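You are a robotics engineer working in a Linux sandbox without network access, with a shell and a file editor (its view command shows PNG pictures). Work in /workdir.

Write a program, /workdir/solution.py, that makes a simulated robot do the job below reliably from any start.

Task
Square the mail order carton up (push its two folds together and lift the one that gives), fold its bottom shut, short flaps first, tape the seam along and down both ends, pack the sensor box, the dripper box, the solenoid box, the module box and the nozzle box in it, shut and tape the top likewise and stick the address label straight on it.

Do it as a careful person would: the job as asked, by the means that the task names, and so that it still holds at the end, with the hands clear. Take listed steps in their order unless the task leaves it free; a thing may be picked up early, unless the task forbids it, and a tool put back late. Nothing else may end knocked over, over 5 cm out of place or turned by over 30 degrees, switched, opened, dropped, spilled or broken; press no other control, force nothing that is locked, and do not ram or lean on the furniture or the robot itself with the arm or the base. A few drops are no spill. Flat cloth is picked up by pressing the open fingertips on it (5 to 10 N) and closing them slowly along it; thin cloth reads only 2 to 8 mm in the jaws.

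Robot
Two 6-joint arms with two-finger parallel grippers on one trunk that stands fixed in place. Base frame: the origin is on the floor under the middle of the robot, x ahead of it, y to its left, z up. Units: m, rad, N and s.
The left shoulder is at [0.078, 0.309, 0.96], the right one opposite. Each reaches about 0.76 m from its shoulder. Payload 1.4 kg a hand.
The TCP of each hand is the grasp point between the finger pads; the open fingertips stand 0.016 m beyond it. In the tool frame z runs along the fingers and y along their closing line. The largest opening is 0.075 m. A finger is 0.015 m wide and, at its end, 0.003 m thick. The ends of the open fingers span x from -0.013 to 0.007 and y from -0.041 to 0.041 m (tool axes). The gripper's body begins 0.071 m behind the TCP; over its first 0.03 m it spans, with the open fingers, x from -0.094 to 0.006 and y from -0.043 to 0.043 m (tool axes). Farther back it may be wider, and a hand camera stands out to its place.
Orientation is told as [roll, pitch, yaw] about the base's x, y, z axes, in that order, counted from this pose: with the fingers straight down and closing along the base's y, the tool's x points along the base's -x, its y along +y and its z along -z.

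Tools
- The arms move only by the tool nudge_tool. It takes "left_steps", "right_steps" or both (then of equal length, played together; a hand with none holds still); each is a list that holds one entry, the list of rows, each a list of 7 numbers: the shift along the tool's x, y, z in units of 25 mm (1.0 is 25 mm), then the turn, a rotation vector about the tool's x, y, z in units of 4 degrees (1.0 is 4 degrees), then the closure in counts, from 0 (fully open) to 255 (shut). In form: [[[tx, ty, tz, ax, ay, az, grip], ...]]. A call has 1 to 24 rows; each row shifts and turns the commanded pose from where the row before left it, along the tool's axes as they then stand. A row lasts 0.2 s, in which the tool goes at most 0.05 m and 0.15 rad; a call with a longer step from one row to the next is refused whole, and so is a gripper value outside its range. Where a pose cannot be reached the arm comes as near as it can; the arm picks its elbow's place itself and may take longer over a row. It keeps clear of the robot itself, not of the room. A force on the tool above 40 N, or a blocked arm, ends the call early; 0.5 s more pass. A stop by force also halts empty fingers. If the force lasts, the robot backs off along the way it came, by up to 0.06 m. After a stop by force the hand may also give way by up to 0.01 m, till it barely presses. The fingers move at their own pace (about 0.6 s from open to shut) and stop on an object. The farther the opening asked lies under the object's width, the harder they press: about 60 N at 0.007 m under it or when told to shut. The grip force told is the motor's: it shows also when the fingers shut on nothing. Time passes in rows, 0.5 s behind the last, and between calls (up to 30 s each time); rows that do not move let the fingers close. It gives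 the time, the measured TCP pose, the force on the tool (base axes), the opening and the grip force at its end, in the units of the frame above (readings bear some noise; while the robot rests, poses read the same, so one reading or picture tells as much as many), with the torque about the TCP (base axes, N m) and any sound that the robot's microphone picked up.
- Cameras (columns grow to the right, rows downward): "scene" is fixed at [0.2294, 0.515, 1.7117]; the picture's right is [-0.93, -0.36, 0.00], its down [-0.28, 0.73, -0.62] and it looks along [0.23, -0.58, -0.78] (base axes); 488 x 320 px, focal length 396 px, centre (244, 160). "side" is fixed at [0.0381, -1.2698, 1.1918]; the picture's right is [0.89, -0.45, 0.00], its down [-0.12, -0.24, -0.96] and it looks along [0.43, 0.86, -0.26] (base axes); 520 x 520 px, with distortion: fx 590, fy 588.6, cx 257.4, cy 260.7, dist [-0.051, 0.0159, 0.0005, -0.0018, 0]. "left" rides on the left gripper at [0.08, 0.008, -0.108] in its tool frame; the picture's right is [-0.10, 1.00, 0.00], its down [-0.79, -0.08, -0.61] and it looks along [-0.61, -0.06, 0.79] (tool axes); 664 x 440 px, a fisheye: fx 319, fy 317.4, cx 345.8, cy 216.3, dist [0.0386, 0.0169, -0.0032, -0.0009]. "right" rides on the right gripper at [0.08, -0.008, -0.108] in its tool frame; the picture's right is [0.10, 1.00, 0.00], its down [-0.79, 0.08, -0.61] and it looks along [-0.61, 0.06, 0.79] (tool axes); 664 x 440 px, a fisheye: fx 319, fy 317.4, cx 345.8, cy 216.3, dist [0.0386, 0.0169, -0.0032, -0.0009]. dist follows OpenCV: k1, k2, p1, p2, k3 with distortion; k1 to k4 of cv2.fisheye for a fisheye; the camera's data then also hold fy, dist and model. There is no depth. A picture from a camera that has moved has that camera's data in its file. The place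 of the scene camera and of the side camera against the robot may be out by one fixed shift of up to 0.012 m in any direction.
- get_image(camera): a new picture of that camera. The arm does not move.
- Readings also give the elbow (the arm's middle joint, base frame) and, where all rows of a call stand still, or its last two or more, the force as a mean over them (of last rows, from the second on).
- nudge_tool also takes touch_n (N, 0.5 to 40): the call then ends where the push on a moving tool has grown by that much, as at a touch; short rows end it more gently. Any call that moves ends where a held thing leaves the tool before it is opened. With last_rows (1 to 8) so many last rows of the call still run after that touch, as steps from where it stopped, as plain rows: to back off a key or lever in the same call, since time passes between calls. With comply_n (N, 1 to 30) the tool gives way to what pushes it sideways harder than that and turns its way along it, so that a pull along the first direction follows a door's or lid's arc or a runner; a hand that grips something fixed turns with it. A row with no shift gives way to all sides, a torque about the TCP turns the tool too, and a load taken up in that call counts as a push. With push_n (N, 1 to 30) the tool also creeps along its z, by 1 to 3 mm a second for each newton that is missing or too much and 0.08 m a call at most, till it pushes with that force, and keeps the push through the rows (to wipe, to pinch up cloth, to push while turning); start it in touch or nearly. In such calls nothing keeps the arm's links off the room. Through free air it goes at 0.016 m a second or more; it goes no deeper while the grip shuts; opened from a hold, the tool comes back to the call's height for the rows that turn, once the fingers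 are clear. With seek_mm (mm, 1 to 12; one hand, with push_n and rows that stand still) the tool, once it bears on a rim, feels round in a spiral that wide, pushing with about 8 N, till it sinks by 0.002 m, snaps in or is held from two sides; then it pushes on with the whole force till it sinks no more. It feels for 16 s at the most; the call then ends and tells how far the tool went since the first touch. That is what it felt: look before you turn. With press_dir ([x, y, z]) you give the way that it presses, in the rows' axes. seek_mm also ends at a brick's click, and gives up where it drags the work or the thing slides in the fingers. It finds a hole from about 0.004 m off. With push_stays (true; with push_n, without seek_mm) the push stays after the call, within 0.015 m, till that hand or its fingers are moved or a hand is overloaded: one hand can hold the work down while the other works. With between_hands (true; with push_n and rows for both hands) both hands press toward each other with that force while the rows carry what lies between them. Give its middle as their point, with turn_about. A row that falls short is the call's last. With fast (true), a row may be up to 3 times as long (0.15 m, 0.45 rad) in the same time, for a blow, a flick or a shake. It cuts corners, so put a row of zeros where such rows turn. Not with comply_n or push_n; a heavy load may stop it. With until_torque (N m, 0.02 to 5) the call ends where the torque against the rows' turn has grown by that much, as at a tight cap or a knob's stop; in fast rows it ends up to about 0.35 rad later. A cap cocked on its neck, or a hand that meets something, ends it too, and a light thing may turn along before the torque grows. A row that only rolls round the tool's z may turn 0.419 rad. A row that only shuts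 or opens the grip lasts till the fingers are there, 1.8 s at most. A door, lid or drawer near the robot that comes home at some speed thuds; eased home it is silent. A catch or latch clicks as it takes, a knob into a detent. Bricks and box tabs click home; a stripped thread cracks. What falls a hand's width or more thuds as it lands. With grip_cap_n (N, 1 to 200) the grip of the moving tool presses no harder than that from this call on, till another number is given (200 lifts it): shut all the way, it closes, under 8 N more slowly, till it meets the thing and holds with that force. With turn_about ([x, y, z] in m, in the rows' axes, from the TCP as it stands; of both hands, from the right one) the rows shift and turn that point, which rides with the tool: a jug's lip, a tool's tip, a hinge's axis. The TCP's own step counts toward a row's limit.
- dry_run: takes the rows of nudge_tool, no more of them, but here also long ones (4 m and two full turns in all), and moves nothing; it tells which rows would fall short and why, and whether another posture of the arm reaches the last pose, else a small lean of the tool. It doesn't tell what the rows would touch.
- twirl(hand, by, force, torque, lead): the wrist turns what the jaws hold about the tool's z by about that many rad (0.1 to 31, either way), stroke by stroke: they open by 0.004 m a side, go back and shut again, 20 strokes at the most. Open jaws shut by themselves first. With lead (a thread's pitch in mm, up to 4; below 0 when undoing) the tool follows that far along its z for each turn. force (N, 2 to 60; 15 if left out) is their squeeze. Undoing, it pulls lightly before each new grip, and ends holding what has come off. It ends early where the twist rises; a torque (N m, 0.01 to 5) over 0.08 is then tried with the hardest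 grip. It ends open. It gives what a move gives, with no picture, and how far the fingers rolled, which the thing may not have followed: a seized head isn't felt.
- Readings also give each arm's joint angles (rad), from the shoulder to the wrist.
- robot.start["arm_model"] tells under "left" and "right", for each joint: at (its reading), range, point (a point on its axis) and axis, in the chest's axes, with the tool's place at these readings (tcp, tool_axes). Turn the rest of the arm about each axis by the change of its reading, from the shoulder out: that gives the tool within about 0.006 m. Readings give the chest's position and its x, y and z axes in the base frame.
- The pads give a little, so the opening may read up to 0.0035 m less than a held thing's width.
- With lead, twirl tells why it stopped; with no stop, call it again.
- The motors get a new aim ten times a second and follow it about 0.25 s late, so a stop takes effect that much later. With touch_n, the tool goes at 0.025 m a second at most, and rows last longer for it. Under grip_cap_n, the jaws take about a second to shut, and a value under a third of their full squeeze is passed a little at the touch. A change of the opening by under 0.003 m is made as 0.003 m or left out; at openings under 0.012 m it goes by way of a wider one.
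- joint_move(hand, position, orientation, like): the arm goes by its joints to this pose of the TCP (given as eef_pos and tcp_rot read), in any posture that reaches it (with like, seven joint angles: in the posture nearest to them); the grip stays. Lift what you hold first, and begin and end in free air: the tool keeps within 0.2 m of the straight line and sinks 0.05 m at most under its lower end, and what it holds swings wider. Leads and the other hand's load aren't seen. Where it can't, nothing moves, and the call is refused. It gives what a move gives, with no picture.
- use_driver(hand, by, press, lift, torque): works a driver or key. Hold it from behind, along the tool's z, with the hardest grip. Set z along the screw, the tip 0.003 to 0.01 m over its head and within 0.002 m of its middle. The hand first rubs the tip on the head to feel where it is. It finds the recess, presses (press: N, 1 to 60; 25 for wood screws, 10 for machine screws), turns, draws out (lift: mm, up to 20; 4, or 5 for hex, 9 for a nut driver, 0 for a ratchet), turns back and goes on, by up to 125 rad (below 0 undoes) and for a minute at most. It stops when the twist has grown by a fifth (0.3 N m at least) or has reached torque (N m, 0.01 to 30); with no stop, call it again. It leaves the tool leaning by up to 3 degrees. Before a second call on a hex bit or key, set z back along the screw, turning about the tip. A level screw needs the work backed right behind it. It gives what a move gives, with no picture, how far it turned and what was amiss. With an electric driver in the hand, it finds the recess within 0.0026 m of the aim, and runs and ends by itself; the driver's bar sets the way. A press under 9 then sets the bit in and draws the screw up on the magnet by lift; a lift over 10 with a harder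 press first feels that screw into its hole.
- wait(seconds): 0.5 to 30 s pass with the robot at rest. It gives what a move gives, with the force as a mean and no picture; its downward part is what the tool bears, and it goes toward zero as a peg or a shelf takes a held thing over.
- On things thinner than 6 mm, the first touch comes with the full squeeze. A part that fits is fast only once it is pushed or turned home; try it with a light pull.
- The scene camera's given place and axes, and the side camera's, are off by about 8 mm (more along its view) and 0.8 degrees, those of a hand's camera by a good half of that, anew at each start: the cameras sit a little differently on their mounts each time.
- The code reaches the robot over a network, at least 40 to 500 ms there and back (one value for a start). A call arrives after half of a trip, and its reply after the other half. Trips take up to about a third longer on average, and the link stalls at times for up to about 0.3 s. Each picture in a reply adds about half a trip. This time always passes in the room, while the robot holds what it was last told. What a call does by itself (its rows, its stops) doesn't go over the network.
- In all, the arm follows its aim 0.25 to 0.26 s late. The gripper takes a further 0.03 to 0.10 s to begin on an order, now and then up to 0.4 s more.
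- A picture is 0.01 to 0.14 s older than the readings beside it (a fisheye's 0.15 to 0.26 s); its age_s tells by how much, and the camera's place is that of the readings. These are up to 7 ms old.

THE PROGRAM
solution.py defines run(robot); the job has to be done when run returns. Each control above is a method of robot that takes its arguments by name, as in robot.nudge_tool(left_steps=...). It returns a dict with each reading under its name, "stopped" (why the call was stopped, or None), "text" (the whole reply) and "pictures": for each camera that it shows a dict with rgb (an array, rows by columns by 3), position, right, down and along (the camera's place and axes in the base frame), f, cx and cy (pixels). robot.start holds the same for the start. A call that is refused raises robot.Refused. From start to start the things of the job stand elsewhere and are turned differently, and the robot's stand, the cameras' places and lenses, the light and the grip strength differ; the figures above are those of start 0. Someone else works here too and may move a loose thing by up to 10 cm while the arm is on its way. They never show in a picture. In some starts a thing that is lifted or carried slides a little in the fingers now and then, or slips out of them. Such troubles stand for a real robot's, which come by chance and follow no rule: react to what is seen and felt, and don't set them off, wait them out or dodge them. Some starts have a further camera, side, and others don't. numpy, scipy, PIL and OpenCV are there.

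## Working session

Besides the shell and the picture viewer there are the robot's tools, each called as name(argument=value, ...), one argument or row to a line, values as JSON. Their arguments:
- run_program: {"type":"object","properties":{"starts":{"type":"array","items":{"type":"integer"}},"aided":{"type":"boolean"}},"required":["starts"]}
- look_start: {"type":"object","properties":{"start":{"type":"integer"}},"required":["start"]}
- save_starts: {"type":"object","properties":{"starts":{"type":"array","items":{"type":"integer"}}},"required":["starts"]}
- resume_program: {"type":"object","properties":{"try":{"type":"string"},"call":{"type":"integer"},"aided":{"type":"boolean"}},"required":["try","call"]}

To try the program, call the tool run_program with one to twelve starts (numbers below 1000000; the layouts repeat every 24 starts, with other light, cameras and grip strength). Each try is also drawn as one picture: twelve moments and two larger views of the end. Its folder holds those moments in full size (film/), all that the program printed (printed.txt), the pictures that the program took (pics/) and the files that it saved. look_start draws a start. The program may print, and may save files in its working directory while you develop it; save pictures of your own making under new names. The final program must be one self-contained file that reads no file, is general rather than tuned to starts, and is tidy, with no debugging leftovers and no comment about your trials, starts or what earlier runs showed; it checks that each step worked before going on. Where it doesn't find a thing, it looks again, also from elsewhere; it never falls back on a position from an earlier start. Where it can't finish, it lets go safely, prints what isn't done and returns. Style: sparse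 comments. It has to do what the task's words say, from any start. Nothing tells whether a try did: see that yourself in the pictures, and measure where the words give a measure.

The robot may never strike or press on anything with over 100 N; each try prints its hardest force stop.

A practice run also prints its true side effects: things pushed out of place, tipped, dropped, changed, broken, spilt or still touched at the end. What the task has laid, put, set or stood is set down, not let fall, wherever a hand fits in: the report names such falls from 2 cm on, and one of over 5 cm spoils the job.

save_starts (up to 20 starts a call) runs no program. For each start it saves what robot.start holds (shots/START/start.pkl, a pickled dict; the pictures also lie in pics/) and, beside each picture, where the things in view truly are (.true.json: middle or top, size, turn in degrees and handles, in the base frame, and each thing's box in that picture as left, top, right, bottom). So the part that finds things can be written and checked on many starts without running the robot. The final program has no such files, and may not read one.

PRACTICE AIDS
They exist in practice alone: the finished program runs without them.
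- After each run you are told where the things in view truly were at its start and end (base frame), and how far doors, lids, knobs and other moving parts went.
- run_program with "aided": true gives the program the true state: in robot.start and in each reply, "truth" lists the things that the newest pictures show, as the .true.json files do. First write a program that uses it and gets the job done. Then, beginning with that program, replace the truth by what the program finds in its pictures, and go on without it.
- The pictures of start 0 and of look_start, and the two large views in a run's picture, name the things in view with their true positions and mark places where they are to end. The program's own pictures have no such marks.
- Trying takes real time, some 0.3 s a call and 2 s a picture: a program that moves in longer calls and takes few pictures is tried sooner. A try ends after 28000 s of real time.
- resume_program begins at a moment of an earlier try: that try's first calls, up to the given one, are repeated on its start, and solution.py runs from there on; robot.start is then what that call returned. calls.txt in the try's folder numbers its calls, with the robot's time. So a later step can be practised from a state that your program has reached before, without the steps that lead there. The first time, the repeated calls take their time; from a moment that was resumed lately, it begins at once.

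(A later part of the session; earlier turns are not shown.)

run_program(
  starts=[12,13,14,15,16,17,18,19,20,21,22,23],
  aided=true,
)

```text
start 12: the program ran to its end; ended at 1692 s after 944 calls; force stops 0; side effects: none; picture: runs/066_start12/film.png
truly, at the start (base frame, m): mail order carton middle [0.473, -0.06, 0.742], turned -77.0 degrees; sensor box middle [0.603, 0.275, 0.76], turned 82.0 degrees; mail order carton inside top [0.43, -0.071, 0.828], turned -77.0 degrees; dripper box middle [0.364, 0.375, 0.757], turned -4.0 degrees; solenoid box middle [0.399, 0.25, 0.76], turned 49.0 degrees; module box middle [0.4, 0.146, 0.756], turned -112.0 degrees; nozzle box middle [0.315, 0.138, 0.755], turned -149.0 degrees; address label middle [0.643, 0.14, 0.815], turned -84.0 degrees; mail order carton left bottom flap middle [0.378, -0.047, 0.749], turned to 0.0 degrees (shut 90.0, open 0.0); mail order carton front bottom flap middle [0.382, -0.082, 0.742], turned to 0.0 degrees (shut 90.0, open 0.0); mail order carton left wall middle [0.465, -0.026, 0.749], turned to 2.0 degrees (shut 90.0, open 0.0); mail order carton back bottom flap middle [0.421, -0.247, 0.752], turned to 0.0 degrees (shut 90.0, open 0.0); mail order carton left top flap middle [0.553, -0.005, 0.749], turned to 0.0 degrees (shut 90.0, open 0.0); mail order carton right bottom flap middle [0.433, -0.28, 0.745], turned to -0.0 degrees (shut 90.0, open 0.0); mail order carton back wall middle [0.512, -0.226, 0.752], turned to 178.0 degrees (shut 90.0, open 0.0); mail order carton front top flap middle [0.565, -0.039, 0.742], turned to 0.0 degrees (shut 90.0, open 0.0)
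truly, at the end (base frame, m): mail order carton middle [0.395, 0.03, 0.915], turned -107.0 degrees; sensor box middle [0.398, -0.043, 0.768], turned -107.0 degrees; mail order carton inside top [0.438, 0.017, 0.829], turned -107.0 degrees; dripper box middle [0.354, -0.029, 0.767], turned -103.0 degrees; solenoid box middle [0.35, -0.037, 0.814], turned -105.0 degrees; module box middle [0.398, -0.051, 0.814], turned 73.0 degrees; nozzle box middle [0.41, 0.051, 0.773], turned 50.0 degrees; address label middle [0.344, 0.042, 0.793], turned -115.0 degrees; mail order carton left wall middle [0.431, 0.147, 0.829], turned to 90.3 degrees (shut 90.0, open 0.0); mail order carton left top flap middle [0.375, 0.119, 0.828], turned to 92.3 degrees (shut 90.0, open 0.0); mail order carton front top flap middle [0.347, 0.045, 0.872], turned to 90.1 degrees (shut 90.0, open 0.0); mail order carton left bottom flap middle [0.463, 0.092, 0.828], turned to 89.7 degrees (shut 90.0, open 0.0)
truly, parts that move: mail order carton left bottom flap turns from 90 (shut) to 0 (open) degrees: 0 at the start, -0.5 to 151.3 on the way, 89.7 at the end; mail order carton front bottom flap turns from 90 (shut) to 0 (open) degrees: 0 at the start, -2.4 to 90.3 on the way, 90 at the end; mail order carton left wall turns from 90 (shut) to 0 (open) degrees: 2 at the start, 2 to 92.1 on the way, 90.3 at the end; mail order carton back bottom flap turns from 90 (shut) to 0 (open) degrees: 0 at the start, -2.6 to 90.3 on the way, 90 at the end; mail order carton left top flap turns from 90 (shut) to 0 (open) degrees: 0 at the start, 0 to 157.1 on the way, 92.3 at the end; mail order carton right bottom flap turns from 90 (shut) to 0 (open) degrees: -0 at the start, -0 to 144.2 on the way, 89.7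 at the end; mail order carton back wall turns from 90 (shut) to 0 (open) degrees: 178 at the start, 45 to 178 on the way, 89.8 at the end; mail order carton front top flap turns from 90 (shut) to 0 (open) degrees: 0 at the start, -2.3 to 90.3 on the way, 90.1 at the end

start 13: the program ran to its end; ended at 431 s after 260 calls; force stops 0; side effects: none; picture: runs/066_start13/film.png
truly, at the start (base frame, m): mail order carton middle [0.48, -0.095, 0.742], turned -90.0 degrees; sensor box middle [0.545, 0.253, 0.76], turned 107.0 degrees; mail order carton inside top [0.435, -0.095, 0.828], turned -90.0 degrees; dripper box middle [0.439, 0.09, 0.757], turned -76.0 degrees; solenoid box middle [0.46, 0.197, 0.76], turned 71.0 degrees; module box middle [0.549, 0.071, 0.756], turned -20.0 degrees; nozzle box middle [0.397, 0.309, 0.755], turned -73.0 degrees; address label middle [0.655, 0.145, 0.815], turned -90.0 degrees; mail order carton left bottom flap middle [0.39, -0.06, 0.749], turned to 0.0 degrees (shut 90.0, open 0.0); mail order carton front bottom flap middle [0.386, -0.095, 0.742], turned to 0.0 degrees (shut 90.0, open 0.0); mail order carton back bottom flap middle [0.386, -0.265, 0.752], turned to 0.0 degrees (shut 90.0, open 0.0); mail order carton left wall middle [0.48, -0.06, 0.749], turned to 2.0 degrees (shut 90.0, open 0.0); mail order carton right bottom flap middle [0.39, -0.3, 0.745], turned to -0.0 degrees (shut 90.0, open 0.0); mail order carton back wall middle [0.48, -0.265, 0.752], turned to 178.0 degrees (shut 90.0, open 0.0); label feeder middle [0.681, 0.145, 0.777], turned -90.0 degrees; mail order carton right wall middle [0.48, -0.3, 0.745], turned to 2.0 degrees (shut 90.0, open 0.0)
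truly, at the end (base frame, m): mail order carton middle [0.578, -0.188, 0.746], turned -110.0 degrees; sensor box middle [0.545, 0.253, 0.76], turned 107.0 degrees; mail order carton inside top [0.535, -0.176, 0.833], turned -110.0 degrees; dripper box middle [0.523, 0.431, 0.757], turned 45.0 degrees; solenoid box middle [0.46, 0.197, 0.76], turned 71.0 degrees; module box middle [0.355, 0.199, 0.756], turned -49.0 degrees; nozzle box middle [0.397, 0.309, 0.755], turned -73.0 degrees; address label middle [0.655, 0.145, 0.815], turned -90.0 degrees; mail order carton right bottom flap middle [0.424, -0.351, 0.742], turned to -0.0 degrees (shut 90.0, open 0.0); mail order carton back bottom flap middle [0.432, -0.317, 0.75], turned to 0.3 degrees (shut 90.0, open 0.0); red tape gun middle [0.521, -0.519, 0.773], turned 9.0 degrees; mail order carton right wall middle [0.509, -0.381, 0.742], turned to 2.0 degrees (shut 90.0, open 0.0); mail order carton back wall middle [0.521, -0.348, 0.75], turned to 178.0 degrees (shut 90.0, open 0.0); mail order carton right top flap middle [0.594, -0.411, 0.742], turned to -0.0 degrees (shut 90.0, open 0.0); mail order carton back top flap middle [0.609, -0.38, 0.75], turned to 0.4 degrees (shut 90.0, open 0.0)
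truly, parts that move: mail order carton left bottom flap turns from 90 (shut) to 0 (open) degrees: 0 at the start, 0 to 0.3 on the way, 0.3 at the end; mail order carton front bottom flap turns from 90 (shut) to 0 (open) degrees: 0 at the start, 0 to 0 on the way, 0 at the end; mail order carton back bottom flap turns from 90 (shut) to 0 (open) degrees: 0 at the start, 0 to 0.3 on the way, 0.3 at the end; mail order carton left wall turns from 90 (shut) to 0 (open) degrees: 2 at the start, 2 to 2 on the way, 2 at the end; mail order carton right bottom flap turns from 90 (shut) to 0 (open) degrees: -0 at the start, -0 to -0 on the way, -0 at the end; mail order carton back wall turns from 90 (shut) to 0 (open) degrees: 178 at the start, 178 to 178 on the way, 178 at the end; mail order carton right wall turns from 90 (shut) to 0 (open) degrees: 2 at the start, 2 to 2 on the way, 2 at the end; mail order carton left top flap turns from 90 (shut) to 0 (open) degrees: 0 at the start, 0 to 0 on the way, 0 at the end

start 14: the program ran to its end; ended at 1953 s after 1001 calls; force stops 0; side effects: none; picture: runs/066_start14/film.png
truly, at the start (base frame, m): mail order carton middle [0.53, -0.195, 0.742], turned -90.0 degrees; sensor box middle [0.597, -0.019, 0.76], turned 143.0 degrees; mail order carton inside top [0.485, -0.195, 0.828], turned -90.0 degrees; dripper box middle [0.555, 0.136, 0.757], turned 66.0 degrees; solenoid box middle [0.408, 0.181, 0.76], turned 1.0 degrees; module box middle [0.447, 0.038, 0.756], turned 82.0 degrees; nozzle box middle [0.713, 0.147, 0.755], turned 14.0 degrees; address label middle [0.705, 0.045, 0.815], turned -90.0 degrees; mail order carton left bottom flap middle [0.44, -0.16, 0.749], turned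 to 0.0 degrees (shut 90.0, open 0.0); mail order carton front bottom flap middle [0.436, -0.195, 0.742], turned to 0.0 degrees (shut 90.0, open 0.0); mail order carton left wall middle [0.53, -0.16, 0.749], turned to 2.0 degrees (shut 90.0, open 0.0); mail order carton back bottom flap middle [0.436, -0.365, 0.752], turned to 0.0 degrees (shut 90.0, open 0.0); mail order carton right bottom flap middle [0.44, -0.4, 0.745], turned to -0.0 degrees (shut 90.0, open 0.0); mail order carton back wall middle [0.53, -0.365, 0.752], turned to 178.0 degrees (shut 90.0, open 0.0); mail order carton left top flap middle [0.62, -0.16, 0.749], turned to 0.0 degrees (shut 90.0, open 0.0); mail order carton right wall middle [0.53, -0.4, 0.745], turned to 2.0 degrees (shut 90.0, open 0.0)
truly, at the end (base frame, m): mail order carton middle [0.507, -0.07, 0.792], turned -34.0 degrees; sensor box middle [0.5, -0.208, 0.767], turned 144.0 degrees; mail order carton inside top [0.458, -0.142, 0.748], turned -34.0 degrees; dripper box middle [0.503, -0.209, 0.805], turned -35.0 degrees; solenoid box middle [0.541, -0.152, 0.799], turned -33.0 degrees; module box middle [0.55, -0.166, 0.763], turned 146.0 degrees; nozzle box middle [0.475, -0.117, 0.759], turned -34.0 degrees; address label middle [0.439, -0.175, 0.845], turned -123.0 degrees
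truly, parts that move: mail order carton left bottom flap turns from 90 (shut) to 0 (open) degrees: 0 at the start, 0 to 147 on the way, 89.7 at the end; mail order carton front bottom flap turns from 90 (shut) to 0 (open) degrees: 0 at the start, -1.5 to 90.3 on the way, 90 at the end; mail order carton left wall turns from 90 (shut) to 0 (open) degrees: 2 at the start, 2 to 91.7 on the way, 90.5 at the end; mail order carton back bottom flap turns from 90 (shut) to 0 (open) degrees: 0 at the start, -2.5 to 90.3 on the way, 90 at the end; mail order carton right bottom flap turns from 90 (shut) to 0 (open) degrees: -0 at the start, -1.8 to 134.9 on the way, 89.7 at the end; mail order carton back wall turns from 90 (shut) to 0 (open) degrees: 178 at the start, 45 to 178 on the way, 89.5 at the end; mail order carton left top flap turns from 90 (shut) to 0 (open) degrees: 0 at the start, 0 to 151.4 on the way, 90.7 at the end; mail order carton right wall turns from 90 (shut) to 0 (open) degrees: 2 at the start, 2 to 135 on the way, 90.5 at the end

start 15: the program ran to its end; ended at 1737 s after 1009 calls; force stops 0; side effects: none; picture: runs/066_start15/film.png
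truly, at the start (base frame, m): mail order carton middle [0.48, -0.145, 0.742], turned -90.0 degrees; sensor box middle [0.541, 0.159, 0.76], turned -52.0 degrees; mail order carton inside top [0.435, -0.145, 0.828], turned -90.0 degrees; dripper box middle [0.384, 0.024, 0.757], turned -41.0 degrees; solenoid box middle [0.39, 0.245, 0.76], turned -91.0 degrees; module box middle [0.361, 0.159, 0.756], turned 75.0 degrees; nozzle box middle [0.455, 0.16, 0.755], turned -85.0 degrees; address label middle [0.655, 0.095, 0.815], turned -90.0 degrees; mail order carton left bottom flap middle [0.39, -0.11, 0.749], turned to 0.0 degrees (shut 90.0, open 0.0); mail order carton front bottom flap middle [0.386, -0.145, 0.742], turned to 0.0 degrees (shut 90.0, open 0.0); mail order carton left wall middle [0.48, -0.11, 0.749], turned to 2.0 degrees (shut 90.0, open 0.0); mail order carton back bottom flap middle [0.386, -0.315, 0.752], turned to 0.0 degrees (shut 90.0, open 0.0); mail order carton right bottom flap middle [0.39, -0.35, 0.745], turned to -0.0 degrees (shut 90.0, open 0.0); mail order carton back wall middle [0.48, -0.315, 0.752], turned to 178.0 degrees (shut 90.0, open 0.0); mail order carton left top flap middle [0.57, -0.11, 0.749], turned to 0.0 degrees (shut 90.0, open 0.0); mail order carton right wall middle [0.48, -0.35, 0.745], turned to 2.0 degrees (shut 90.0, open 0.0)
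truly, at the end (base frame, m): mail order carton middle [0.501, -0.066, 0.792], turned -32.0 degrees; sensor box middle [0.492, -0.204, 0.767], turned -31.0 degrees; mail order carton inside top [0.455, -0.139, 0.748], turned -32.0 degrees; dripper box middle [0.496, -0.202, 0.805], turned -32.0 degrees; solenoid box middle [0.539, -0.151, 0.799], turned -30.0 degrees; module box middle [0.545, -0.157, 0.763], turned -29.0 degrees; nozzle box middle [0.474, -0.111, 0.759], turned -32.0 degrees; address label middle [0.434, -0.169, 0.845], turned -122.0 degrees; mail order carton back wall middle [0.407, -0.211, 0.792], turned to 89.4 degrees (shut 90.0, open 0.0); mail order carton back top flap middle [0.43, -0.175, 0.843], turned to 90.2 degrees (shut 90.0, open 0.0); red tape gun middle [0.517, -0.562, 0.769], turned 11.0 degrees; mail order carton right top flap middle [0.521, -0.18, 0.839], turned to 89.9 degrees (shut 90.0, open 0.0); mail order carton back bottom flap middle [0.43, -0.175, 0.742], turned to 90.0 degrees (shut 90.0, open 0.0); mail order carton left top flap middle [0.387, -0.097, 0.837], turned to 92.7 degrees (shut 90.0, open 0.0); mail order carton right wall middle [0.557, -0.204, 0.792], turned to 90.6 degrees (shut 90.0, open 0.0); mail order carton front top flap middle [0.478, -0.102, 0.843], turned to 90.2 degrees (shut 90.0, open 0.0)
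truly, parts that move: mail order carton left bottom flap turns from 90 (shut) to 0 (open) degrees: 0 at the start, -0.1 to 150.8 on the way, 89.7 at the end; mail order carton front bottom flap turns from 90 (shut) to 0 (open) degrees: 0 at the start, -1.5 to 90.3 on the way, 90 at the end; mail order carton left wall turns from 90 (shut) to 0 (open) degrees: 2 at the start, 2 to 91.7 on the way, 90.6 at the end; mail order carton back bottom flap turns from 90 (shut) to 0 (open) degrees: 0 at the start, -2.4 to 90.3 on the way, 90 at the end; mail order carton right bottom flap turns from 90 (shut) to 0 (open) degrees: -0 at the start, -0.8 to 134.6 on the way, 89.7 at the end; mail order carton back wall turns from 90 (shut) to 0 (open) degrees: 178 at the start, 45.3 to 178 on the way, 89.4 at the end; mail order carton left top flap turns from 90 (shut) to 0 (open) degrees: 0 at the start, 0 to 154.9 on the way, 92.7 at the end; mail order carton right wall turns from 90 (shut) to 0 (open) degrees: 2 at the start, 2 to 134.7 on the way, 90.6 at the end

start 16: the program ran to its end; ended at 795 s after 493 calls; force stops 0; side effects: none; picture: runs/066_start16/film.png
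truly, at the start (base frame, m): mail order carton middle [0.48, -0.045, 0.742], turned -90.0 degrees; sensor box middle [0.536, 0.272, 0.76], turned -72.0 degrees; mail order carton inside top [0.435, -0.045, 0.828], turned -90.0 degrees; dripper box middle [0.669, 0.073, 0.757], turned -47.0 degrees; solenoid box middle [0.408, 0.206, 0.76], turned -150.0 degrees; module box middle [0.475, 0.117, 0.756], turned 7.0 degrees; nozzle box middle [0.451, 0.353, 0.755], turned 1.0 degrees; address label middle [0.655, 0.195, 0.815], turned -90.0 degrees; mail order carton front bottom flap middle [0.386, -0.045, 0.742], turned to 0.0 degrees (shut 90.0, open 0.0); mail order carton back bottom flap middle [0.386, -0.215, 0.752], turned to 0.0 degrees (shut 90.0, open 0.0); mail order carton left bottom flap middle [0.39, -0.01, 0.749], turned to 0.0 degrees (shut 90.0, open 0.0); mail order carton right bottom flap middle [0.39, -0.25, 0.745], turned to -0.0 degrees (shut 90.0, open 0.0); mail order carton back wall middle [0.48, -0.215, 0.752], turned to 178.0 degrees (shut 90.0, open 0.0); mail order carton left wall middle [0.48, -0.01, 0.749], turned to 2.0 degrees (shut 90.0, open 0.0); mail order carton right wall middle [0.48, -0.25, 0.745], turned to 2.0 degrees (shut 90.0, open 0.0); mail order carton front top flap middle [0.574, -0.045, 0.742], turned to 0.0 degrees (shut 90.0, open 0.0)
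truly, at the end (base frame, m): mail order carton middle [0.338, -0.16, 0.876], turned -42.0 degrees; sensor box middle [0.536, 0.272, 0.76], turned -72.0 degrees; mail order carton inside top [0.396, -0.096, 0.921], turned -42.0 degrees; dripper box middle [0.604, 0.402, 0.757], turned -18.0 degrees; solenoid box middle [0.408, 0.206, 0.76], turned -150.0 degrees; module box middle [0.527, 0.499, 0.756], turned -156.0 degrees; nozzle box middle [0.451, 0.353, 0.755], turned 1.0 degrees; address label middle [0.655, 0.195, 0.815], turned -90.0 degrees; red tape gun middle [0.514, -0.468, 0.769], turned 10.0 degrees; mail order carton front bottom flap middle [0.367, -0.128, 0.927], turned to 90.0 degrees (shut 90.0, open 0.0); mail order carton front top flap middle [0.338, -0.16, 0.783], turned to 0.4 degrees (shut 90.0, open 0.0); mail order carton right bottom flap middle [0.455, -0.149, 0.923], turned to 89.7 degrees (shut 90.0, open 0.0); mail order carton right wall middle [0.487, -0.178, 0.876], turned to 89.4 degrees (shut 90.0, open 0.0)
truly, parts that move: mail order carton front bottom flap turns from 90 (shut) to 0 (open) degrees: 0 at the start, -2 to 90.3 on the way, 90 at the end; mail order carton back bottom flap turns from 90 (shut) to 0 (open) degrees: 0 at the start, -2.5 to 90.3 on the way, 90 at the end; mail order carton left bottom flap turns from 90 (shut) to 0 (open) degrees: 0 at the start, 0 to 150.8 on the way, 90.4 at the end; mail order carton right bottom flap turns from 90 (shut) to 0 (open) degrees: -0 at the start, -0.5 to 132.9 on the way, 89.7 at the end; mail order carton back wall turns from 90 (shut) to 0 (open) degrees: 178 at the start, 45 to 178 on the way, 90.6 at the end; mail order carton left wall turns from 90 (shut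) to 0 (open) degrees: 2 at the start, 2 to 91.9 on the way, 89.4 at the end; mail order carton right wall turns from 90 (shut) to 0 (open) degrees: 2 at the start, 2 to 135 on the way, 89.4 at the end; mail order carton front top flap turns from 90 (shut) to 0 (open) degrees: 0 at the start, -0.1 to 2.7 on the way, 0.4 at the end

start 17: the program ran to its end; ended at 1903 s after 997 calls; force stops 0; side effects: none; picture: runs/066_start17/film.png
truly, at the start (base frame, m): mail order carton middle [0.48, -0.195, 0.742], turned -90.0 degrees; sensor box middle [0.565, 0.118, 0.76], turned -178.0 degrees; mail order carton inside top [0.435, -0.195, 0.828], turned -90.0 degrees; dripper box middle [0.408, 0.2, 0.757], turned -5.0 degrees; solenoid box middle [0.455, 0.027, 0.76], turned 90.0 degrees; module box middle [0.361, 0.03, 0.756], turned -30.0 degrees; nozzle box middle [0.344, 0.11, 0.755], turned 38.0 degrees; address label middle [0.655, 0.045, 0.815], turned -90.0 degrees; mail order carton left bottom flap middle [0.39, -0.16, 0.749], turned to 0.0 degrees (shut 90.0, open 0.0); mail order carton front bottom flap middle [0.386, -0.195, 0.742], turned to 0.0 degrees (shut 90.0, open 0.0); mail order carton left wall middle [0.48, -0.16, 0.749], turned to 2.0 degrees (shut 90.0, open 0.0); mail order carton back bottom flap middle [0.386, -0.365, 0.752], turned to 0.0 degrees (shut 90.0, open 0.0); mail order carton right bottom flap middle [0.39, -0.4, 0.745], turned to -0.0 degrees (shut 90.0, open 0.0); mail order carton left top flap middle [0.57, -0.16, 0.749], turned to 0.0 degrees (shut 90.0, open 0.0); mail order carton back wall middle [0.48, -0.365, 0.752], turned to 178.0 degrees (shut 90.0, open 0.0); mail order carton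 front top flap middle [0.574, -0.195, 0.742], turned to 0.0 degrees (shut 90.0, open 0.0)
truly, at the end (base frame, m): mail order carton middle [0.531, -0.068, 0.792], turned -32.0 degrees; sensor box middle [0.529, -0.209, 0.767], turned 147.0 degrees; mail order carton inside top [0.485, -0.141, 0.748], turned -32.0 degrees; dripper box middle [0.533, -0.206, 0.805], turned -30.0 degrees; solenoid box middle [0.57, -0.153, 0.799], turned 148.0 degrees; module box middle [0.578, -0.161, 0.763], turned -33.0 degrees; nozzle box middle [0.499, -0.114, 0.759], turned -30.0 degrees; address label middle [0.465, -0.166, 0.845], turned -124.0 degrees; red tape gun middle [0.51, -0.616, 0.769], turned 9.0 degrees; mail order carton back wall middle [0.439, -0.215, 0.792], turned to 90.1 degrees (shut 90.0, open 0.0); mail order carton back top flap middle [0.462, -0.178, 0.843], turned to 90.1 degrees (shut 90.0, open 0.0)
truly, parts that move: mail order carton left bottom flap turns from 90 (shut) to 0 (open) degrees: 0 at the start, -0.1 to 150.9 on the way, 89.7 at the end; mail order carton front bottom flap turns from 90 (shut) to 0 (open) degrees: 0 at the start, -1.7 to 90.3 on the way, 90 at the end; mail order carton left wall turns from 90 (shut) to 0 (open) degrees: 2 at the start, 2 to 92 on the way, 89.9 at the end; mail order carton back bottom flap turns from 90 (shut) to 0 (open) degrees: 0 at the start, -2.7 to 90.3 on the way, 90 at the end; mail order carton right bottom flap turns from 90 (shut) to 0 (open) degrees: -0 at the start, -0.4 to 135.6 on the way, 89.7 at the end; mail order carton left top flap turns from 90 (shut) to 0 (open) degrees: 0 at the start, 0 to 154.4 on the way, 93.1 at the end; mail order carton back wall turns from 90 (shut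) to 0 (open) degrees: 178 at the start, 45 to 178 on the way, 90.1 at the end; mail order carton front top flap turns from 90 (shut) to 0 (open) degrees: 0 at the start, -2.1 to 90.3 on the way, 90.2 at the end

start 18: the program ran to its end; ended at 884 s after 580 calls; force stops 6, the hardest at 42 N; side effects: none; picture: runs/066_start18/film.png
truly, at the start (base frame, m): mail order carton middle [0.47, -0.139, 0.742], turned -77.0 degrees; sensor box middle [0.545, 0.096, 0.76], turned 113.0 degrees; mail order carton inside top [0.427, -0.15, 0.828], turned -77.0 degrees; dripper box middle [0.435, 0.074, 0.757], turned -86.0 degrees; solenoid box middle [0.42, 0.277, 0.76], turned -65.0 degrees; module box middle [0.389, 0.173, 0.756], turned -164.0 degrees; nozzle box middle [0.558, 0.22, 0.755], turned 19.0 degrees; address label middle [0.684, 0.197, 0.815], turned -114.0 degrees; mail order carton left bottom flap middle [0.375, -0.126, 0.749], turned to 0.0 degrees (shut 90.0, open 0.0); mail order carton front bottom flap middle [0.379, -0.161, 0.742], turned to 0.0 degrees (shut 90.0, open 0.0); mail order carton left wall middle [0.462, -0.105, 0.749], turned to 2.0 degrees (shut 90.0, open 0.0); mail order carton back bottom flap middle [0.418, -0.326, 0.752], turned to 0.0 degrees (shut 90.0, open 0.0); mail order carton left top flap middle [0.55, -0.085, 0.749], turned to 0.0 degrees (shut 90.0, open 0.0); mail order carton front top flap middle [0.562, -0.118, 0.742], turned to 0.0 degrees (shut 90.0, open 0.0); mail order carton back wall middle [0.509, -0.305, 0.752], turned to 178.0 degrees (shut 90.0, open 0.0); mail order carton back top flap middle [0.6, -0.283, 0.752], turned to 0.0 degrees (shut 90.0, open 0.0)
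truly, at the end (base frame, m): mail order carton middle [0.699, -0.262, 0.746], turned -94.0 degrees; sensor box middle [0.545, 0.096, 0.76], turned 113.0 degrees; mail order carton inside top [0.654, -0.262, 0.833], turned -94.0 degrees; dripper box middle [0.524, 0.299, 0.757], turned -28.0 degrees; solenoid box middle [0.42, 0.277, 0.76], turned -65.0 degrees; module box middle [0.47, 0.455, 0.756], turned -131.0 degrees; nozzle box middle [0.573, 0.404, 0.755], turned 11.0 degrees; address label middle [0.684, 0.197, 0.815], turned -114.0 degrees
truly, parts that move: mail order carton left bottom flap turns from 90 (shut) to 0 (open) degrees: 0 at the start, -1.2 to 0.4 on the way, -1.1 at the end; mail order carton front bottom flap turns from 90 (shut) to 0 (open) degrees: 0 at the start, 0 to 0 on the way, 0 at the end; mail order carton left wall turns from 90 (shut) to 0 (open) degrees: 2 at the start, 2 to 2 on the way, 2 at the end; mail order carton back bottom flap turns from 90 (shut) to 0 (open) degrees: 0 at the start, -0.5 to 0.4 on the way, 0.4 at the end; mail order carton left top flap turns from 90 (shut) to 0 (open) degrees: 0 at the start, 0 to 0.1 on the way, 0.1 at the end; mail order carton front top flap turns from 90 (shut) to 0 (open) degrees: 0 at the start, 0 to 0.1 on the way, -0 at the end; mail order carton back wall turns from 90 (shut) to 0 (open) degrees: 178 at the start, 178 to 178 on the way, 178 at the end; mail order carton back top flap turns from 90 (shut) to 0 (open) degrees: 0 at the start, 0 to 0.1 on the way, 0.1 at the end

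start 19: the program ran to its end; ended at 1646 s after 793 calls; force stops 1, the hardest at 40 N; side effects: none; picture: runs/066_start19/film.png
truly, at the start (base frame, m): mail order carton middle [0.413, -0.217, 0.742], turned -93.0 degrees; sensor box middle [0.492, 0.099, 0.76], turned 93.0 degrees; mail order carton inside top [0.368, -0.215, 0.828], turned -93.0 degrees; dripper box middle [0.392, 0.008, 0.757], turned -41.0 degrees; solenoid box middle [0.289, 0.132, 0.76], turned 84.0 degrees; module box middle [0.296, 0.054, 0.756], turned -22.0 degrees; nozzle box middle [0.405, 0.176, 0.755], turned -32.0 degrees; address label middle [0.605, 0.045, 0.815], turned -90.0 degrees; mail order carton left bottom flap middle [0.325, -0.178, 0.749], turned to 0.0 degrees (shut 90.0, open 0.0); mail order carton left wall middle [0.415, -0.182, 0.749], turned to 2.0 degrees (shut 90.0, open 0.0); mail order carton front bottom flap middle [0.319, -0.212, 0.742], turned to 0.0 degrees (shut 90.0, open 0.0); mail order carton left top flap middle [0.504, -0.187, 0.749], turned to 0.0 degrees (shut 90.0, open 0.0); mail order carton front top flap middle [0.507, -0.222, 0.742], turned to 0.0 degrees (shut 90.0, open 0.0); mail order carton back bottom flap middle [0.31, -0.382, 0.752], turned to 0.0 degrees (shut 90.0, open 0.0); mail order carton back wall middle [0.404, -0.387, 0.752], turned to 178.0 degrees (shut 90.0, open 0.0); mail order carton right bottom flap middle [0.313, -0.417, 0.745], turned to -0.0 degrees (shut 90.0, open 0.0)
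truly, at the end (base frame, m): mail order carton middle [0.461, -0.289, 0.915], turned 6.0 degrees; sensor box middle [0.47, 0.276, 0.76], turned -33.0 degrees; mail order carton inside top [0.456, -0.245, 0.829], turned 6.0 degrees; dripper box middle [0.564, 0.207, 0.757], turned -39.0 degrees; solenoid box middle [0.289, 0.132, 0.76], turned 84.0 degrees; module box middle [0.444, 0.179, 0.756], turned -18.0 degrees; nozzle box middle [0.514, 0.359, 0.755], turned -22.0 degrees; address label middle [0.605, 0.045, 0.815], turned -90.0 degrees; mail order carton left top flap middle [0.35, -0.391, 0.828], turned to 0.3 degrees (shut 90.0, open 0.0); mail order carton left wall middle [0.341, -0.302, 0.828], turned to 89.4 degrees (shut 90.0, open 0.0); mail order carton front top flap middle [0.471, -0.382, 0.914], turned to 1.3 degrees (shut 90.0, open 0.0); mail order carton left bottom flap middle [0.379, -0.251, 0.829], turned to 89.9 degrees (shut 90.0, open 0.0)
truly, parts that move: mail order carton left bottom flap turns from 90 (shut) to 0 (open) degrees: 0 at the start, 0 to 145.5 on the way, 89.9 at the end; mail order carton left wall turns from 90 (shut) to 0 (open) degrees: 2 at the start, 2 to 90.1 on the way, 89.4 at the end; mail order carton front bottom flap turns from 90 (shut) to 0 (open) degrees: 0 at the start, -2.8 to 90.3 on the way, 90.1 at the end; mail order carton left top flap turns from 90 (shut) to 0 (open) degrees: 0 at the start, 0 to 0.4 on the way, 0.3 at the end; mail order carton front top flap turns from 90 (shut) to 0 (open) degrees: 0 at the start, -0.1 to 1.5 on the way, 1.3 at the end; mail order carton back bottom flap turns from 90 (shut) to 0 (open) degrees: 0 at the start, -9.7 to 90.3 on the way, 90.1 at the end; mail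 order carton back wall turns from 90 (shut) to 0 (open) degrees: 178 at the start, 50.2 to 178 on the way, 90.6 at the end; mail order carton right bottom flap turns from 90 (shut) to 0 (open) degrees: -0 at the start, -0.1 to 139.1 on the way, 89.9 at the end

start 20: the program ran to its end; ended at 1257 s after 711 calls; force stops 0; side effects: none; picture: runs/066_start20/film.png
truly, at the start (base frame, m): mail order carton middle [0.485, -0.218, 0.742], turned -89.0 degrees; sensor box middle [0.668, 0.179, 0.76], turned -156.0 degrees; mail order carton inside top [0.441, -0.219, 0.828], turned -89.0 degrees; dripper box middle [0.503, -0.02, 0.757], turned -173.0 degrees; solenoid box middle [0.513, 0.19, 0.76], turned 114.0 degrees; module box middle [0.615, 0.036, 0.756], turned -59.0 degrees; nozzle box middle [0.468, 0.082, 0.755], turned -12.0 degrees; address label middle [0.737, 0.06, 0.815], turned -94.0 degrees; mail order carton left bottom flap middle [0.394, -0.185, 0.749], turned to 0.0 degrees (shut 90.0, open 0.0); mail order carton front bottom flap middle [0.391, -0.22, 0.742], turned to 0.0 degrees (shut 90.0, open 0.0); mail order carton left wall middle [0.484, -0.182, 0.749], turned to 2.0 degrees (shut 90.0, open 0.0); mail order carton back bottom flap middle [0.396, -0.39, 0.752], turned to 0.0 degrees (shut 90.0, open 0.0); mail order carton right bottom flap middle [0.4, -0.425, 0.745], turned to -0.0 degrees (shut 90.0, open 0.0); mail order carton left top flap middle [0.574, -0.18, 0.749], turned to 0.0 degrees (shut 90.0, open 0.0); mail order carton back wall middle [0.489, -0.387, 0.752], turned to 178.0 degrees (shut 90.0, open 0.0); mail order carton front top flap middle [0.579, -0.215, 0.742], turned to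 0.0 degrees (shut 90.0, open 0.0)
truly, at the end (base frame, m): mail order carton middle [0.417, -0.015, 0.792], turned 0.0 degrees; sensor box middle [0.668, 0.179, 0.76], turned -156.0 degrees; mail order carton inside top [0.417, -0.102, 0.748], turned 0.0 degrees; dripper box middle [0.55, 0.072, 0.757], turned 127.0 degrees; solenoid box middle [0.513, 0.19, 0.76], turned 114.0 degrees; module box middle [0.604, 0.27, 0.756], turned 24.0 degrees; nozzle box middle [0.524, 0.349, 0.755], turned 6.0 degrees; address label middle [0.737, 0.06, 0.815], turned -94.0 degrees; mail order carton back top flap middle [0.424, -0.188, 0.886], turned to 1.5 degrees (shut 90.0, open 0.0); mail order carton back wall middle [0.424, -0.189, 0.792], turned to 92.2 degrees (shut 90.0, open 0.0); mail order carton left top flap middle [0.299, -0.102, 0.882], turned to 0.0 degrees (shut 90.0, open 0.0)
truly, parts that move: mail order carton left bottom flap turns from 90 (shut) to 0 (open) degrees: 0 at the start, -1.1 to 150.5 on the way, 89.7 at the end; mail order carton front bottom flap turns from 90 (shut) to 0 (open) degrees: 0 at the start, -2.8 to 90.3 on the way, 90 at the end; mail order carton left wall turns from 90 (shut) to 0 (open) degrees: 2 at the start, 2 to 90.1 on the way, 87.8 at the end; mail order carton back bottom flap turns from 90 (shut) to 0 (open) degrees: 0 at the start, -2.9 to 90.3 on the way, 90 at the end; mail order carton right bottom flap turns from 90 (shut) to 0 (open) degrees: -0 at the start, -0.1 to 141.5 on the way, 89.7 at the end; mail order carton left top flap turns from 90 (shut) to 0 (open) degrees: 0 at the start, 0 to 0 on the way, 0 at the end; mail order carton back wall turns from 90 (shut) to 0 (open) degrees: 178 at the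 start, 47.2 to 178 on the way, 92.2 at the end; mail order carton front top flap turns from 90 (shut) to 0 (open) degrees: 0 at the start, -0.4 to 3.1 on the way, 1.4 at the end

start 21: the program ran to its end; ended at 1153 s after 553 calls; force stops 0; side effects: none; picture: runs/066_start21/film.png
truly, at the start (base frame, m): mail order carton middle [0.505, -0.225, 0.742], turned -82.0 degrees; sensor box middle [0.581, -0.017, 0.76], turned 136.0 degrees; mail order carton inside top [0.461, -0.231, 0.828], turned -82.0 degrees; dripper box middle [0.478, 0.028, 0.757], turned -122.0 degrees; solenoid box middle [0.408, 0.195, 0.76], turned 45.0 degrees; module box middle [0.386, -0.059, 0.756], turned 149.0 degrees; nozzle box middle [0.574, 0.182, 0.755], turned 130.0 degrees; address label middle [0.698, 0.026, 0.815], turned -89.0 degrees; mail order carton left bottom flap middle [0.411, -0.203, 0.749], turned to 0.0 degrees (shut 90.0, open 0.0); mail order carton front bottom flap middle [0.412, -0.238, 0.742], turned to 0.0 degrees (shut 90.0, open 0.0); mail order carton left wall middle [0.5, -0.19, 0.749], turned to 2.0 degrees (shut 90.0, open 0.0); mail order carton back bottom flap middle [0.436, -0.407, 0.752], turned to 0.0 degrees (shut 90.0, open 0.0); mail order carton left top flap middle [0.589, -0.177, 0.749], turned to 0.0 degrees (shut 90.0, open 0.0); mail order carton front top flap middle [0.598, -0.212, 0.742], turned to 0.0 degrees (shut 90.0, open 0.0); mail order carton right bottom flap middle [0.445, -0.441, 0.745], turned to -0.0 degrees (shut 90.0, open 0.0); mail order carton back wall middle [0.529, -0.393, 0.752], turned to 178.0 degrees (shut 90.0, open 0.0)
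truly, at the end (base frame, m): mail order carton middle [0.48, -0.198, 0.876], turned -85.0 degrees; sensor box middle [0.631, 0.272, 0.76], turned -154.0 degrees; mail order carton inside top [0.566, -0.19, 0.921], turned -85.0 degrees; dripper box middle [0.478, 0.245, 0.757], turned 21.0 degrees; solenoid box middle [0.529, 0.345, 0.76], turned 6.0 degrees; module box middle [0.473, 0.126, 0.756], turned 129.0 degrees; nozzle box middle [0.554, 0.171, 0.755], turned 166.0 degrees; address label middle [0.698, 0.026, 0.815], turned -89.0 degrees
truly, parts that move: mail order carton left bottom flap turns from 90 (shut) to 0 (open) degrees: 0 at the start, -1.2 to 152.3 on the way, 90.9 at the end; mail order carton front bottom flap turns from 90 (shut) to 0 (open) degrees: 0 at the start, -3.7 to 90.3 on the way, 75.4 at the end; mail order carton left wall turns from 90 (shut) to 0 (open) degrees: 2 at the start, 2 to 89.9 on the way, 88.2 at the end; mail order carton back bottom flap turns from 90 (shut) to 0 (open) degrees: 0 at the start, -5.4 to 90.4 on the way, 78.9 at the end; mail order carton left top flap turns from 90 (shut) to 0 (open) degrees: 0 at the start, 0 to 1.2 on the way, 1.1 at the end; mail order carton front top flap turns from 90 (shut) to 0 (open) degrees: 0 at the start, -0.5 to 1.3 on the way, 1.3 at the end; mail order carton right bottom flap turns from 90 (shut) to 0 (open) degrees: -0 at the start, -1.3 to 139.7 on the way, 89.4 at the end; mail order carton back wall turns from 90 (shut) to 0 (open) degrees: 178 at the start, 49.2 to 178 on the way, 91.8 at the end

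start 22: the program ran to its end; ended at 919 s after 583 calls; force stops 2, the hardest at 40 N; side effects: none; picture: runs/066_start22/film.png
truly, at the start (base frame, m): mail order carton middle [0.497, -0.266, 0.742], turned -83.0 degrees; sensor box middle [0.388, 0.049, 0.76], turned -180.0 degrees; mail order carton inside top [0.452, -0.272, 0.828], turned -83.0 degrees; dripper box middle [0.478, 0.036, 0.757], turned 78.0 degrees; solenoid box middle [0.473, 0.162, 0.76], turned 76.0 degrees; module box middle [0.538, -0.092, 0.756], turned -154.0 degrees; nozzle box middle [0.407, -0.071, 0.755], turned 1.0 degrees; address label middle [0.705, -0.073, 0.815], turned -68.0 degrees; mail order carton left bottom flap middle [0.403, -0.243, 0.749], turned to 0.0 degrees (shut 90.0, open 0.0); mail order carton front bottom flap middle [0.404, -0.278, 0.742], turned to 0.0 degrees (shut 90.0, open 0.0); mail order carton left wall middle [0.492, -0.231, 0.749], turned to 2.0 degrees (shut 90.0, open 0.0); mail order carton back bottom flap middle [0.425, -0.447, 0.752], turned to 0.0 degrees (shut 90.0, open 0.0); mail order carton right bottom flap middle [0.433, -0.481, 0.745], turned to -0.0 degrees (shut 90.0, open 0.0); mail order carton back wall middle [0.518, -0.435, 0.752], turned to 178.0 degrees (shut 90.0, open 0.0); mail order carton left top flap middle [0.581, -0.22, 0.749], turned to 0.0 degrees (shut 90.0, open 0.0); mail order carton front top flap middle [0.59, -0.254, 0.742], turned to 0.0 degrees (shut 90.0, open 0.0)
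truly, at the end (base frame, m): mail order carton middle [0.526, -0.154, 0.742], turned -149.0 degrees; sensor box middle [0.517, 0.301, 0.76], turned 180.0 degrees; mail order carton inside top [0.503, -0.116, 0.828], turned -149.0 degrees; dripper box middle [0.39, 0.3, 0.757], turned 0.0 degrees; solenoid box middle [0.473, 0.162, 0.76], turned 76.0 degrees; module box middle [0.337, 0.176, 0.756], turned -53.0 degrees; nozzle box middle [0.565, 0.224, 0.755], turned -8.0 degrees; address label middle [0.705, -0.071, 0.815], turned -68.0 degrees; mail order carton right top flap middle [0.446, -0.306, 0.824], turned to -0.1 degrees (shut 90.0, open 0.0); mail order carton right wall middle [0.4, -0.229, 0.825], turned to 73.3 degrees (shut 90.0, open 0.0); mail order carton back top flap middle [0.532, -0.26, 0.908], turned to 0.5 degrees (shut 90.0, open 0.0); mail order carton right bottom flap middle [0.354, -0.151, 0.824], turned to 0.1 degrees (shut 90.0, open 0.0); mail order carton back wall middle [0.484, -0.179, 0.908], turned to 106.7 degrees (shut 90.0, open 0.0); mail order carton back bottom flap middle [0.436, -0.098, 0.909], turned to -0.3 degrees (shut 90.0, open 0.0); mail order carton front top flap middle [0.574, -0.235, 0.742], turned to 0.8 degrees (shut 90.0, open 0.0)
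truly, parts that move: mail order carton left bottom flap turns from 90 (shut) to 0 (open) degrees: 0 at the start, -0.1 to 5.8 on the way, 0.7 at the end; mail order carton front bottom flap turns from 90 (shut) to 0 (open) degrees: 0 at the start, -3.5 to 1.1 on the way, 0.9 at the end; mail order carton left wall turns from 90 (shut) to 0 (open) degrees: 2 at the start, 2 to 80.1 on the way, 73.3 at the end; mail order carton back bottom flap turns from 90 (shut) to 0 (open) degrees: 0 at the start, -0.7 to 6.7 on the way, -0.3 at the end; mail order carton right bottom flap turns from 90 (shut) to 0 (open) degrees: -0 at the start, -0.1 to 1.4 on the way, 0.1 at the end; mail order carton back wall turns from 90 (shut) to 0 (open) degrees: 178 at the start, 45 to 178 on the way, 106.7 at the end; mail order carton left top flap turns from 90 (shut) to 0 (open) degrees: 0 at the start, 0 to 0.5 on the way, 0.5 at the end; mail order carton front top flap turns from 90 (shut) to 0 (open) degrees: 0 at the start, -0.2 to 0.9 on the way, 0.8 at the end

start 23: the program ran to its end; ended at 1209 s after 668 calls; force stops 0; side effects: none; picture: runs/066_start23/film.png
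truly, at the start (base frame, m): mail order carton middle [0.37, -0.184, 0.742], turned -72.0 degrees; sensor box middle [0.532, -0.014, 0.76], turned -76.0 degrees; mail order carton inside top [0.327, -0.198, 0.828], turned -72.0 degrees; dripper box middle [0.436, 0.042, 0.757], turned -114.0 degrees; solenoid box middle [0.335, 0.169, 0.76], turned 33.0 degrees; module box middle [0.323, 0.05, 0.756], turned 47.0 degrees; nozzle box middle [0.51, 0.172, 0.755], turned 47.0 degrees; address label middle [0.646, 0.041, 0.815], turned -58.0 degrees; mail order carton left bottom flap middle [0.273, -0.179, 0.749], turned to 0.0 degrees (shut 90.0, open 0.0); mail order carton left wall middle [0.359, -0.151, 0.749], turned to 2.0 degrees (shut 90.0, open 0.0); mail order carton front bottom flap middle [0.28, -0.213, 0.742], turned to 0.0 degrees (shut 90.0, open 0.0); mail order carton left top flap middle [0.444, -0.123, 0.749], turned to 0.0 degrees (shut 90.0, open 0.0); mail order carton front top flap middle [0.459, -0.156, 0.742], turned to 0.0 degrees (shut 90.0, open 0.0); mail order carton back bottom flap middle [0.333, -0.375, 0.752], turned to 0.0 degrees (shut 90.0, open 0.0); mail order carton back wall middle [0.422, -0.346, 0.752], turned to 178.0 degrees (shut 90.0, open 0.0); mail order carton right bottom flap middle [0.347, -0.407, 0.745], turned to -0.0 degrees (shut 90.0, open 0.0)
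truly, at the end (base frame, m): mail order carton middle [0.454, -0.292, 0.915], turned 3.0 degrees; sensor box middle [0.596, 0.278, 0.76], turned 27.0 degrees; mail order carton inside top [0.451, -0.247, 0.829], turned 3.0 degrees; dripper box middle [0.404, 0.351, 0.757], turned 8.0 degrees; solenoid box middle [0.52, 0.352, 0.76], turned 6.0 degrees; module box middle [0.447, 0.248, 0.756], turned 173.0 degrees; nozzle box middle [0.51, 0.172, 0.755], turned 47.0 degrees; address label middle [0.646, 0.041, 0.815], turned -58.0 degrees; mail order carton left top flap middle [0.34, -0.388, 0.828], turned to -0.0 degrees (shut 90.0, open 0.0); mail order carton front top flap middle [0.458, -0.386, 0.915], turned to 1.1 degrees (shut 90.0, open 0.0); mail order carton left wall middle [0.335, -0.298, 0.828], turned to 87.8 degrees (shut 90.0, open 0.0); mail order carton left bottom flap middle [0.376, -0.249, 0.83], turned to 89.9 degrees (shut 90.0, open 0.0); mail order carton front bottom flap middle [0.451, -0.241, 0.872], turned to 90.1 degrees (shut 90.0, open 0.0); mail order carton back top flap middle [0.465, -0.385, 0.743], turned to 1.2 degrees (shut 90.0, open 0.0); red tape gun middle [0.466, -0.564, 0.769], turned 27.0 degrees; mail order carton back bottom flap middle [0.457, -0.241, 0.785], turned to 90.1 degrees (shut 90.0, open 0.0)
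truly, parts that move: mail order carton left bottom flap turns from 90 (shut) to 0 (open) degrees: 0 at the start, 0 to 146.4 on the way, 89.9 at the end; mail order carton left wall turns from 90 (shut) to 0 (open) degrees: 2 at the start, 2 to 88.4 on the way, 87.8 at the end; mail order carton front bottom flap turns from 90 (shut) to 0 (open) degrees: 0 at the start, -3.3 to 90.3 on the way, 90.1 at the end; mail order carton left top flap turns from 90 (shut) to 0 (open) degrees: 0 at the start, -0.1 to 0 on the way, -0 at the end; mail order carton front top flap turns from 90 (shut) to 0 (open) degrees: 0 at the start, -0.2 to 2.1 on the way, 1.1 at the end; mail order carton back bottom flap turns from 90 (shut) to 0 (open) degrees: 0 at the start, -10.3 to 90.3 on the way, 90.1 at the end; mail order carton back wall turns from 90 (shut) to 0 (open) degrees: 178 at the start, 49.3 to 178 on the way, 92.2 at the end; mail order carton right bottom flap turns from 90 (shut) to 0 (open) degrees: -0 at the start, -2.2 to 149.3 on the way, 89.9 at the end
```

```bash
cd /workdir; for s in 12 13 14 15 16 17 18 19 20 21 22 23; do echo "--- $s $(grep -c BAD runs/066_start$s/log.txt) bad"; grep -h "Couldn\|Gave\|END\|astray\|Error" runs/066_start$s/log.txt | cut -c1-110 | sed "s/Couldn't //" | uniq -c | sed 's/^ *//' | awk '{k=$0; sub(/^[0-9]+ /,"",k); n[k]+=$1; if(!(k in o)){o[k]=++c; a[c]=k}} END{for(i=1;i<=c;i++) print n[a[i]], a[i]}' | head -9; done; cat runs/066_start*/log.txt | grep TEXT | sed 's/.*TEXT//' | cut -c1-150 | sed 's/[0-9.-]\+/#/g' | sort | uniq -c | sort -rn | head -12
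```

```text
--- 12 20 bad
1    astray 669 right [0.01 0.07] [ 0.012 -0.088  0.122 -0.115  0.029  0.035] [-7.2  0.6 -1.7]
1 fold the short top flaps: the carton isn't where it was
1    astray 922 left [0.025 0.069] [ 0.001 -0.036 -0.001 -0.031  0.017 -0.002] [ 0.4 -0.3 -6.3]
1    astray 924 left [0.019 0.078] [ 0.004 -0.04   0.001 -0.037  0.018  0.   ] [-0.1  0.  -7.4]
1    astray 930 left [0.018 0.068] [-0.001 -0.04   0.003 -0.029  0.014  0.   ] [ 0.3  0.1 -6.1]
1 END t 1692 cpu 88 taped 2 packed 5 gun 1 label 1
--- 13 7 bad
5 push the flat carton into reach: the left arm has no posture for pushing the flat carton
1 Gave up trying to push the flat carton into reach
1 END t 431 cpu 30 taped 0 packed 0 gun 1 label 0
--- 14 15 bad
1    astray 284 right [0.019 0.059] [ 0.033  0.031  0.032 -0.018  0.049  0.018] [ 1.1 -0.6 -3.5]
1 pack the sensor box: the fingers have missed the sensor box
1 END t 1953 cpu 54 taped 2 packed 5 gun 1 label 1
--- 15 22 bad
1    astray 157 left [0.02 0.04] [ 0.003  0.046 -0.003 -0.004 -0.011 -0.003] [ 1.2 -1.4  1.7]
1    astray 766 right [0.01 0.06] [ 0.014 -0.036  0.037 -0.081  0.006  0.045] [-6.  -1.5 -1.7]
1 END t 1738 cpu 54 taped 2 packed 5 gun 1 label 1
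--- 16 0 bad
1    astray 283 right [0.017 0.051] [-0.005  0.059 -0.015  0.006  0.    -0.004] [-0.4 -0.9  1.7]
1 tape the bottom: the tape gun has slipped off the top
4 look things over: the right arm's place is taken
1 Gave up trying to look things over
1 END t 795 cpu 34 taped 0 packed 0 gun 1 label 0
--- 17 8 bad
1    astray 172 right [0.02  0.049] [-0.002  0.009  0.034  0.007  0.002 -0.001] [-0.3 -0.6 -2.9]
1 push the flat carton into reach: the left arm has no posture for pushing the flat carton
1 bend a short bottom flap: the carton isn't where it was
1 pack the sensor box: the sensor isn't where it was
1    astray 727 right [0.019 0.062] [ 0.022 -0.029  0.003 -0.022  0.003 -0.011] [-8.6  0.8 -1.5]
1    astray 911 right [0.012 0.062] [-0.003  0.    -0.005 -0.035  0.02  -0.026] [-2.   0.1  4.3]
1 END t 1903 cpu 55 taped 2 packed 5 gun 1 label 1
--- 18 4 bad
4 square the carton up: the left fingertips have missed the lower layer
1    astray 303 left [0.022 0.045] [-0.005 -0.018 -0.009 -0.015  0.003  0.007] [ 0.7 -1.   1.4]
3 square the carton up: a move was stopped
3 push the flat carton into reach: a move was stopped
1 Gave up trying to square the carton up
1 END t 884 cpu 42 taped 0 packed 0 gun 1 label 0
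--- 19 31 bad
1 make room: the dripper isn't where it was
1 square the carton up: the left fingertips have missed the lower layer
1 square the carton up: a move was stopped
1 stand the carton on its bottom: the carton isn't found
4 look things over: the carton isn't found
1 Gave up trying to look things over
1 END t 1646 cpu 297 taped 1 packed 0 gun 1 label 0
--- 20 25 bad
1 Gave up trying to slide the carton round
1 END t 1256 cpu 89 taped 1 packed 0 gun 1 label 0
--- 21 1 bad
1 square the carton up: the left fingertips have missed the lower layer
1 tape the bottom: the left hand can't hold the flaps
4 look things over: the right arm's place is taken
1 Gave up trying to look things over
1 END t 1153 cpu 45 taped 0 packed 0 gun 1 label 0
--- 22 1 bad
1 square the carton up: the left fingertips have missed the lower layer
2 square the carton up: a move was stopped
5 square the carton up: the fold doesn't give
1    astray 342 right [0.044 0.154] [ 0.035  0.019  0.021  0.041 -0.1    0.023] [ 3.5 -7.5  1.7]
1 stand the carton up: a move was stopped
9 stand the carton up: the left arm has no posture for standing the carton up
1 Gave up trying to stand the carton up
1 END t 919 cpu 60 taped 0 packed 0 gun 1 label 0
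--- 23 22 bad
1    astray 295 right [0.008 0.076] [ 0.033  0.003 -0.056  0.081  0.085  0.011] [-4.3 -0.3 -3.2]
1    astray 464 left [0.019 0.05 ] [ 0.    -0.011 -0.031 -0.01   0.015 -0.015] [1.4 1.  2.5]
1    astray 470 left [0.021 0.056] [-0.002  0.018  0.032  0.004  0.003 -0.003] [ 0.2  0.5 -3.3]
1    astray 480 left [0.021 0.036] [-0.003  0.013  0.04  -0.011  0.001  0.008] [ 3.1 -1.6 -1.8]
8 stand the carton on its bottom: the left arm has no posture for standing the carton up
1 Gave up trying to stand the carton on its bottom
1 END t 1209 cpu 86 taped 1 packed 0 gun 1 label 0
     12  right joints allow a turn about the tool's z of: [#, #]
     12  left joints allow a turn about the tool's z of: [#, #]
      3  stops so far: #, the hardest at # N
      3  stopped in row # (left hand): the force on the tool passed its limit at # N (the readings are from after the stop); the commanded pose is now the me
      2  stopped in row # (left hand): the held thing left the tool; the commanded pose is now the measured one
      2  right hand out of reach, approached as far as the arm can: row # (row #: the arm can't take that pose from this posture; short by # m and # rad)
      1  stopped in row # (right hand): the force on the tool passed its limit at # N (the readings are from after the stop); the commanded pose is now the 
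      1  right hand out of reach, approached as far as the arm can: row # (row #: the arm can't take that pose from this posture; short by # m and # rad
```

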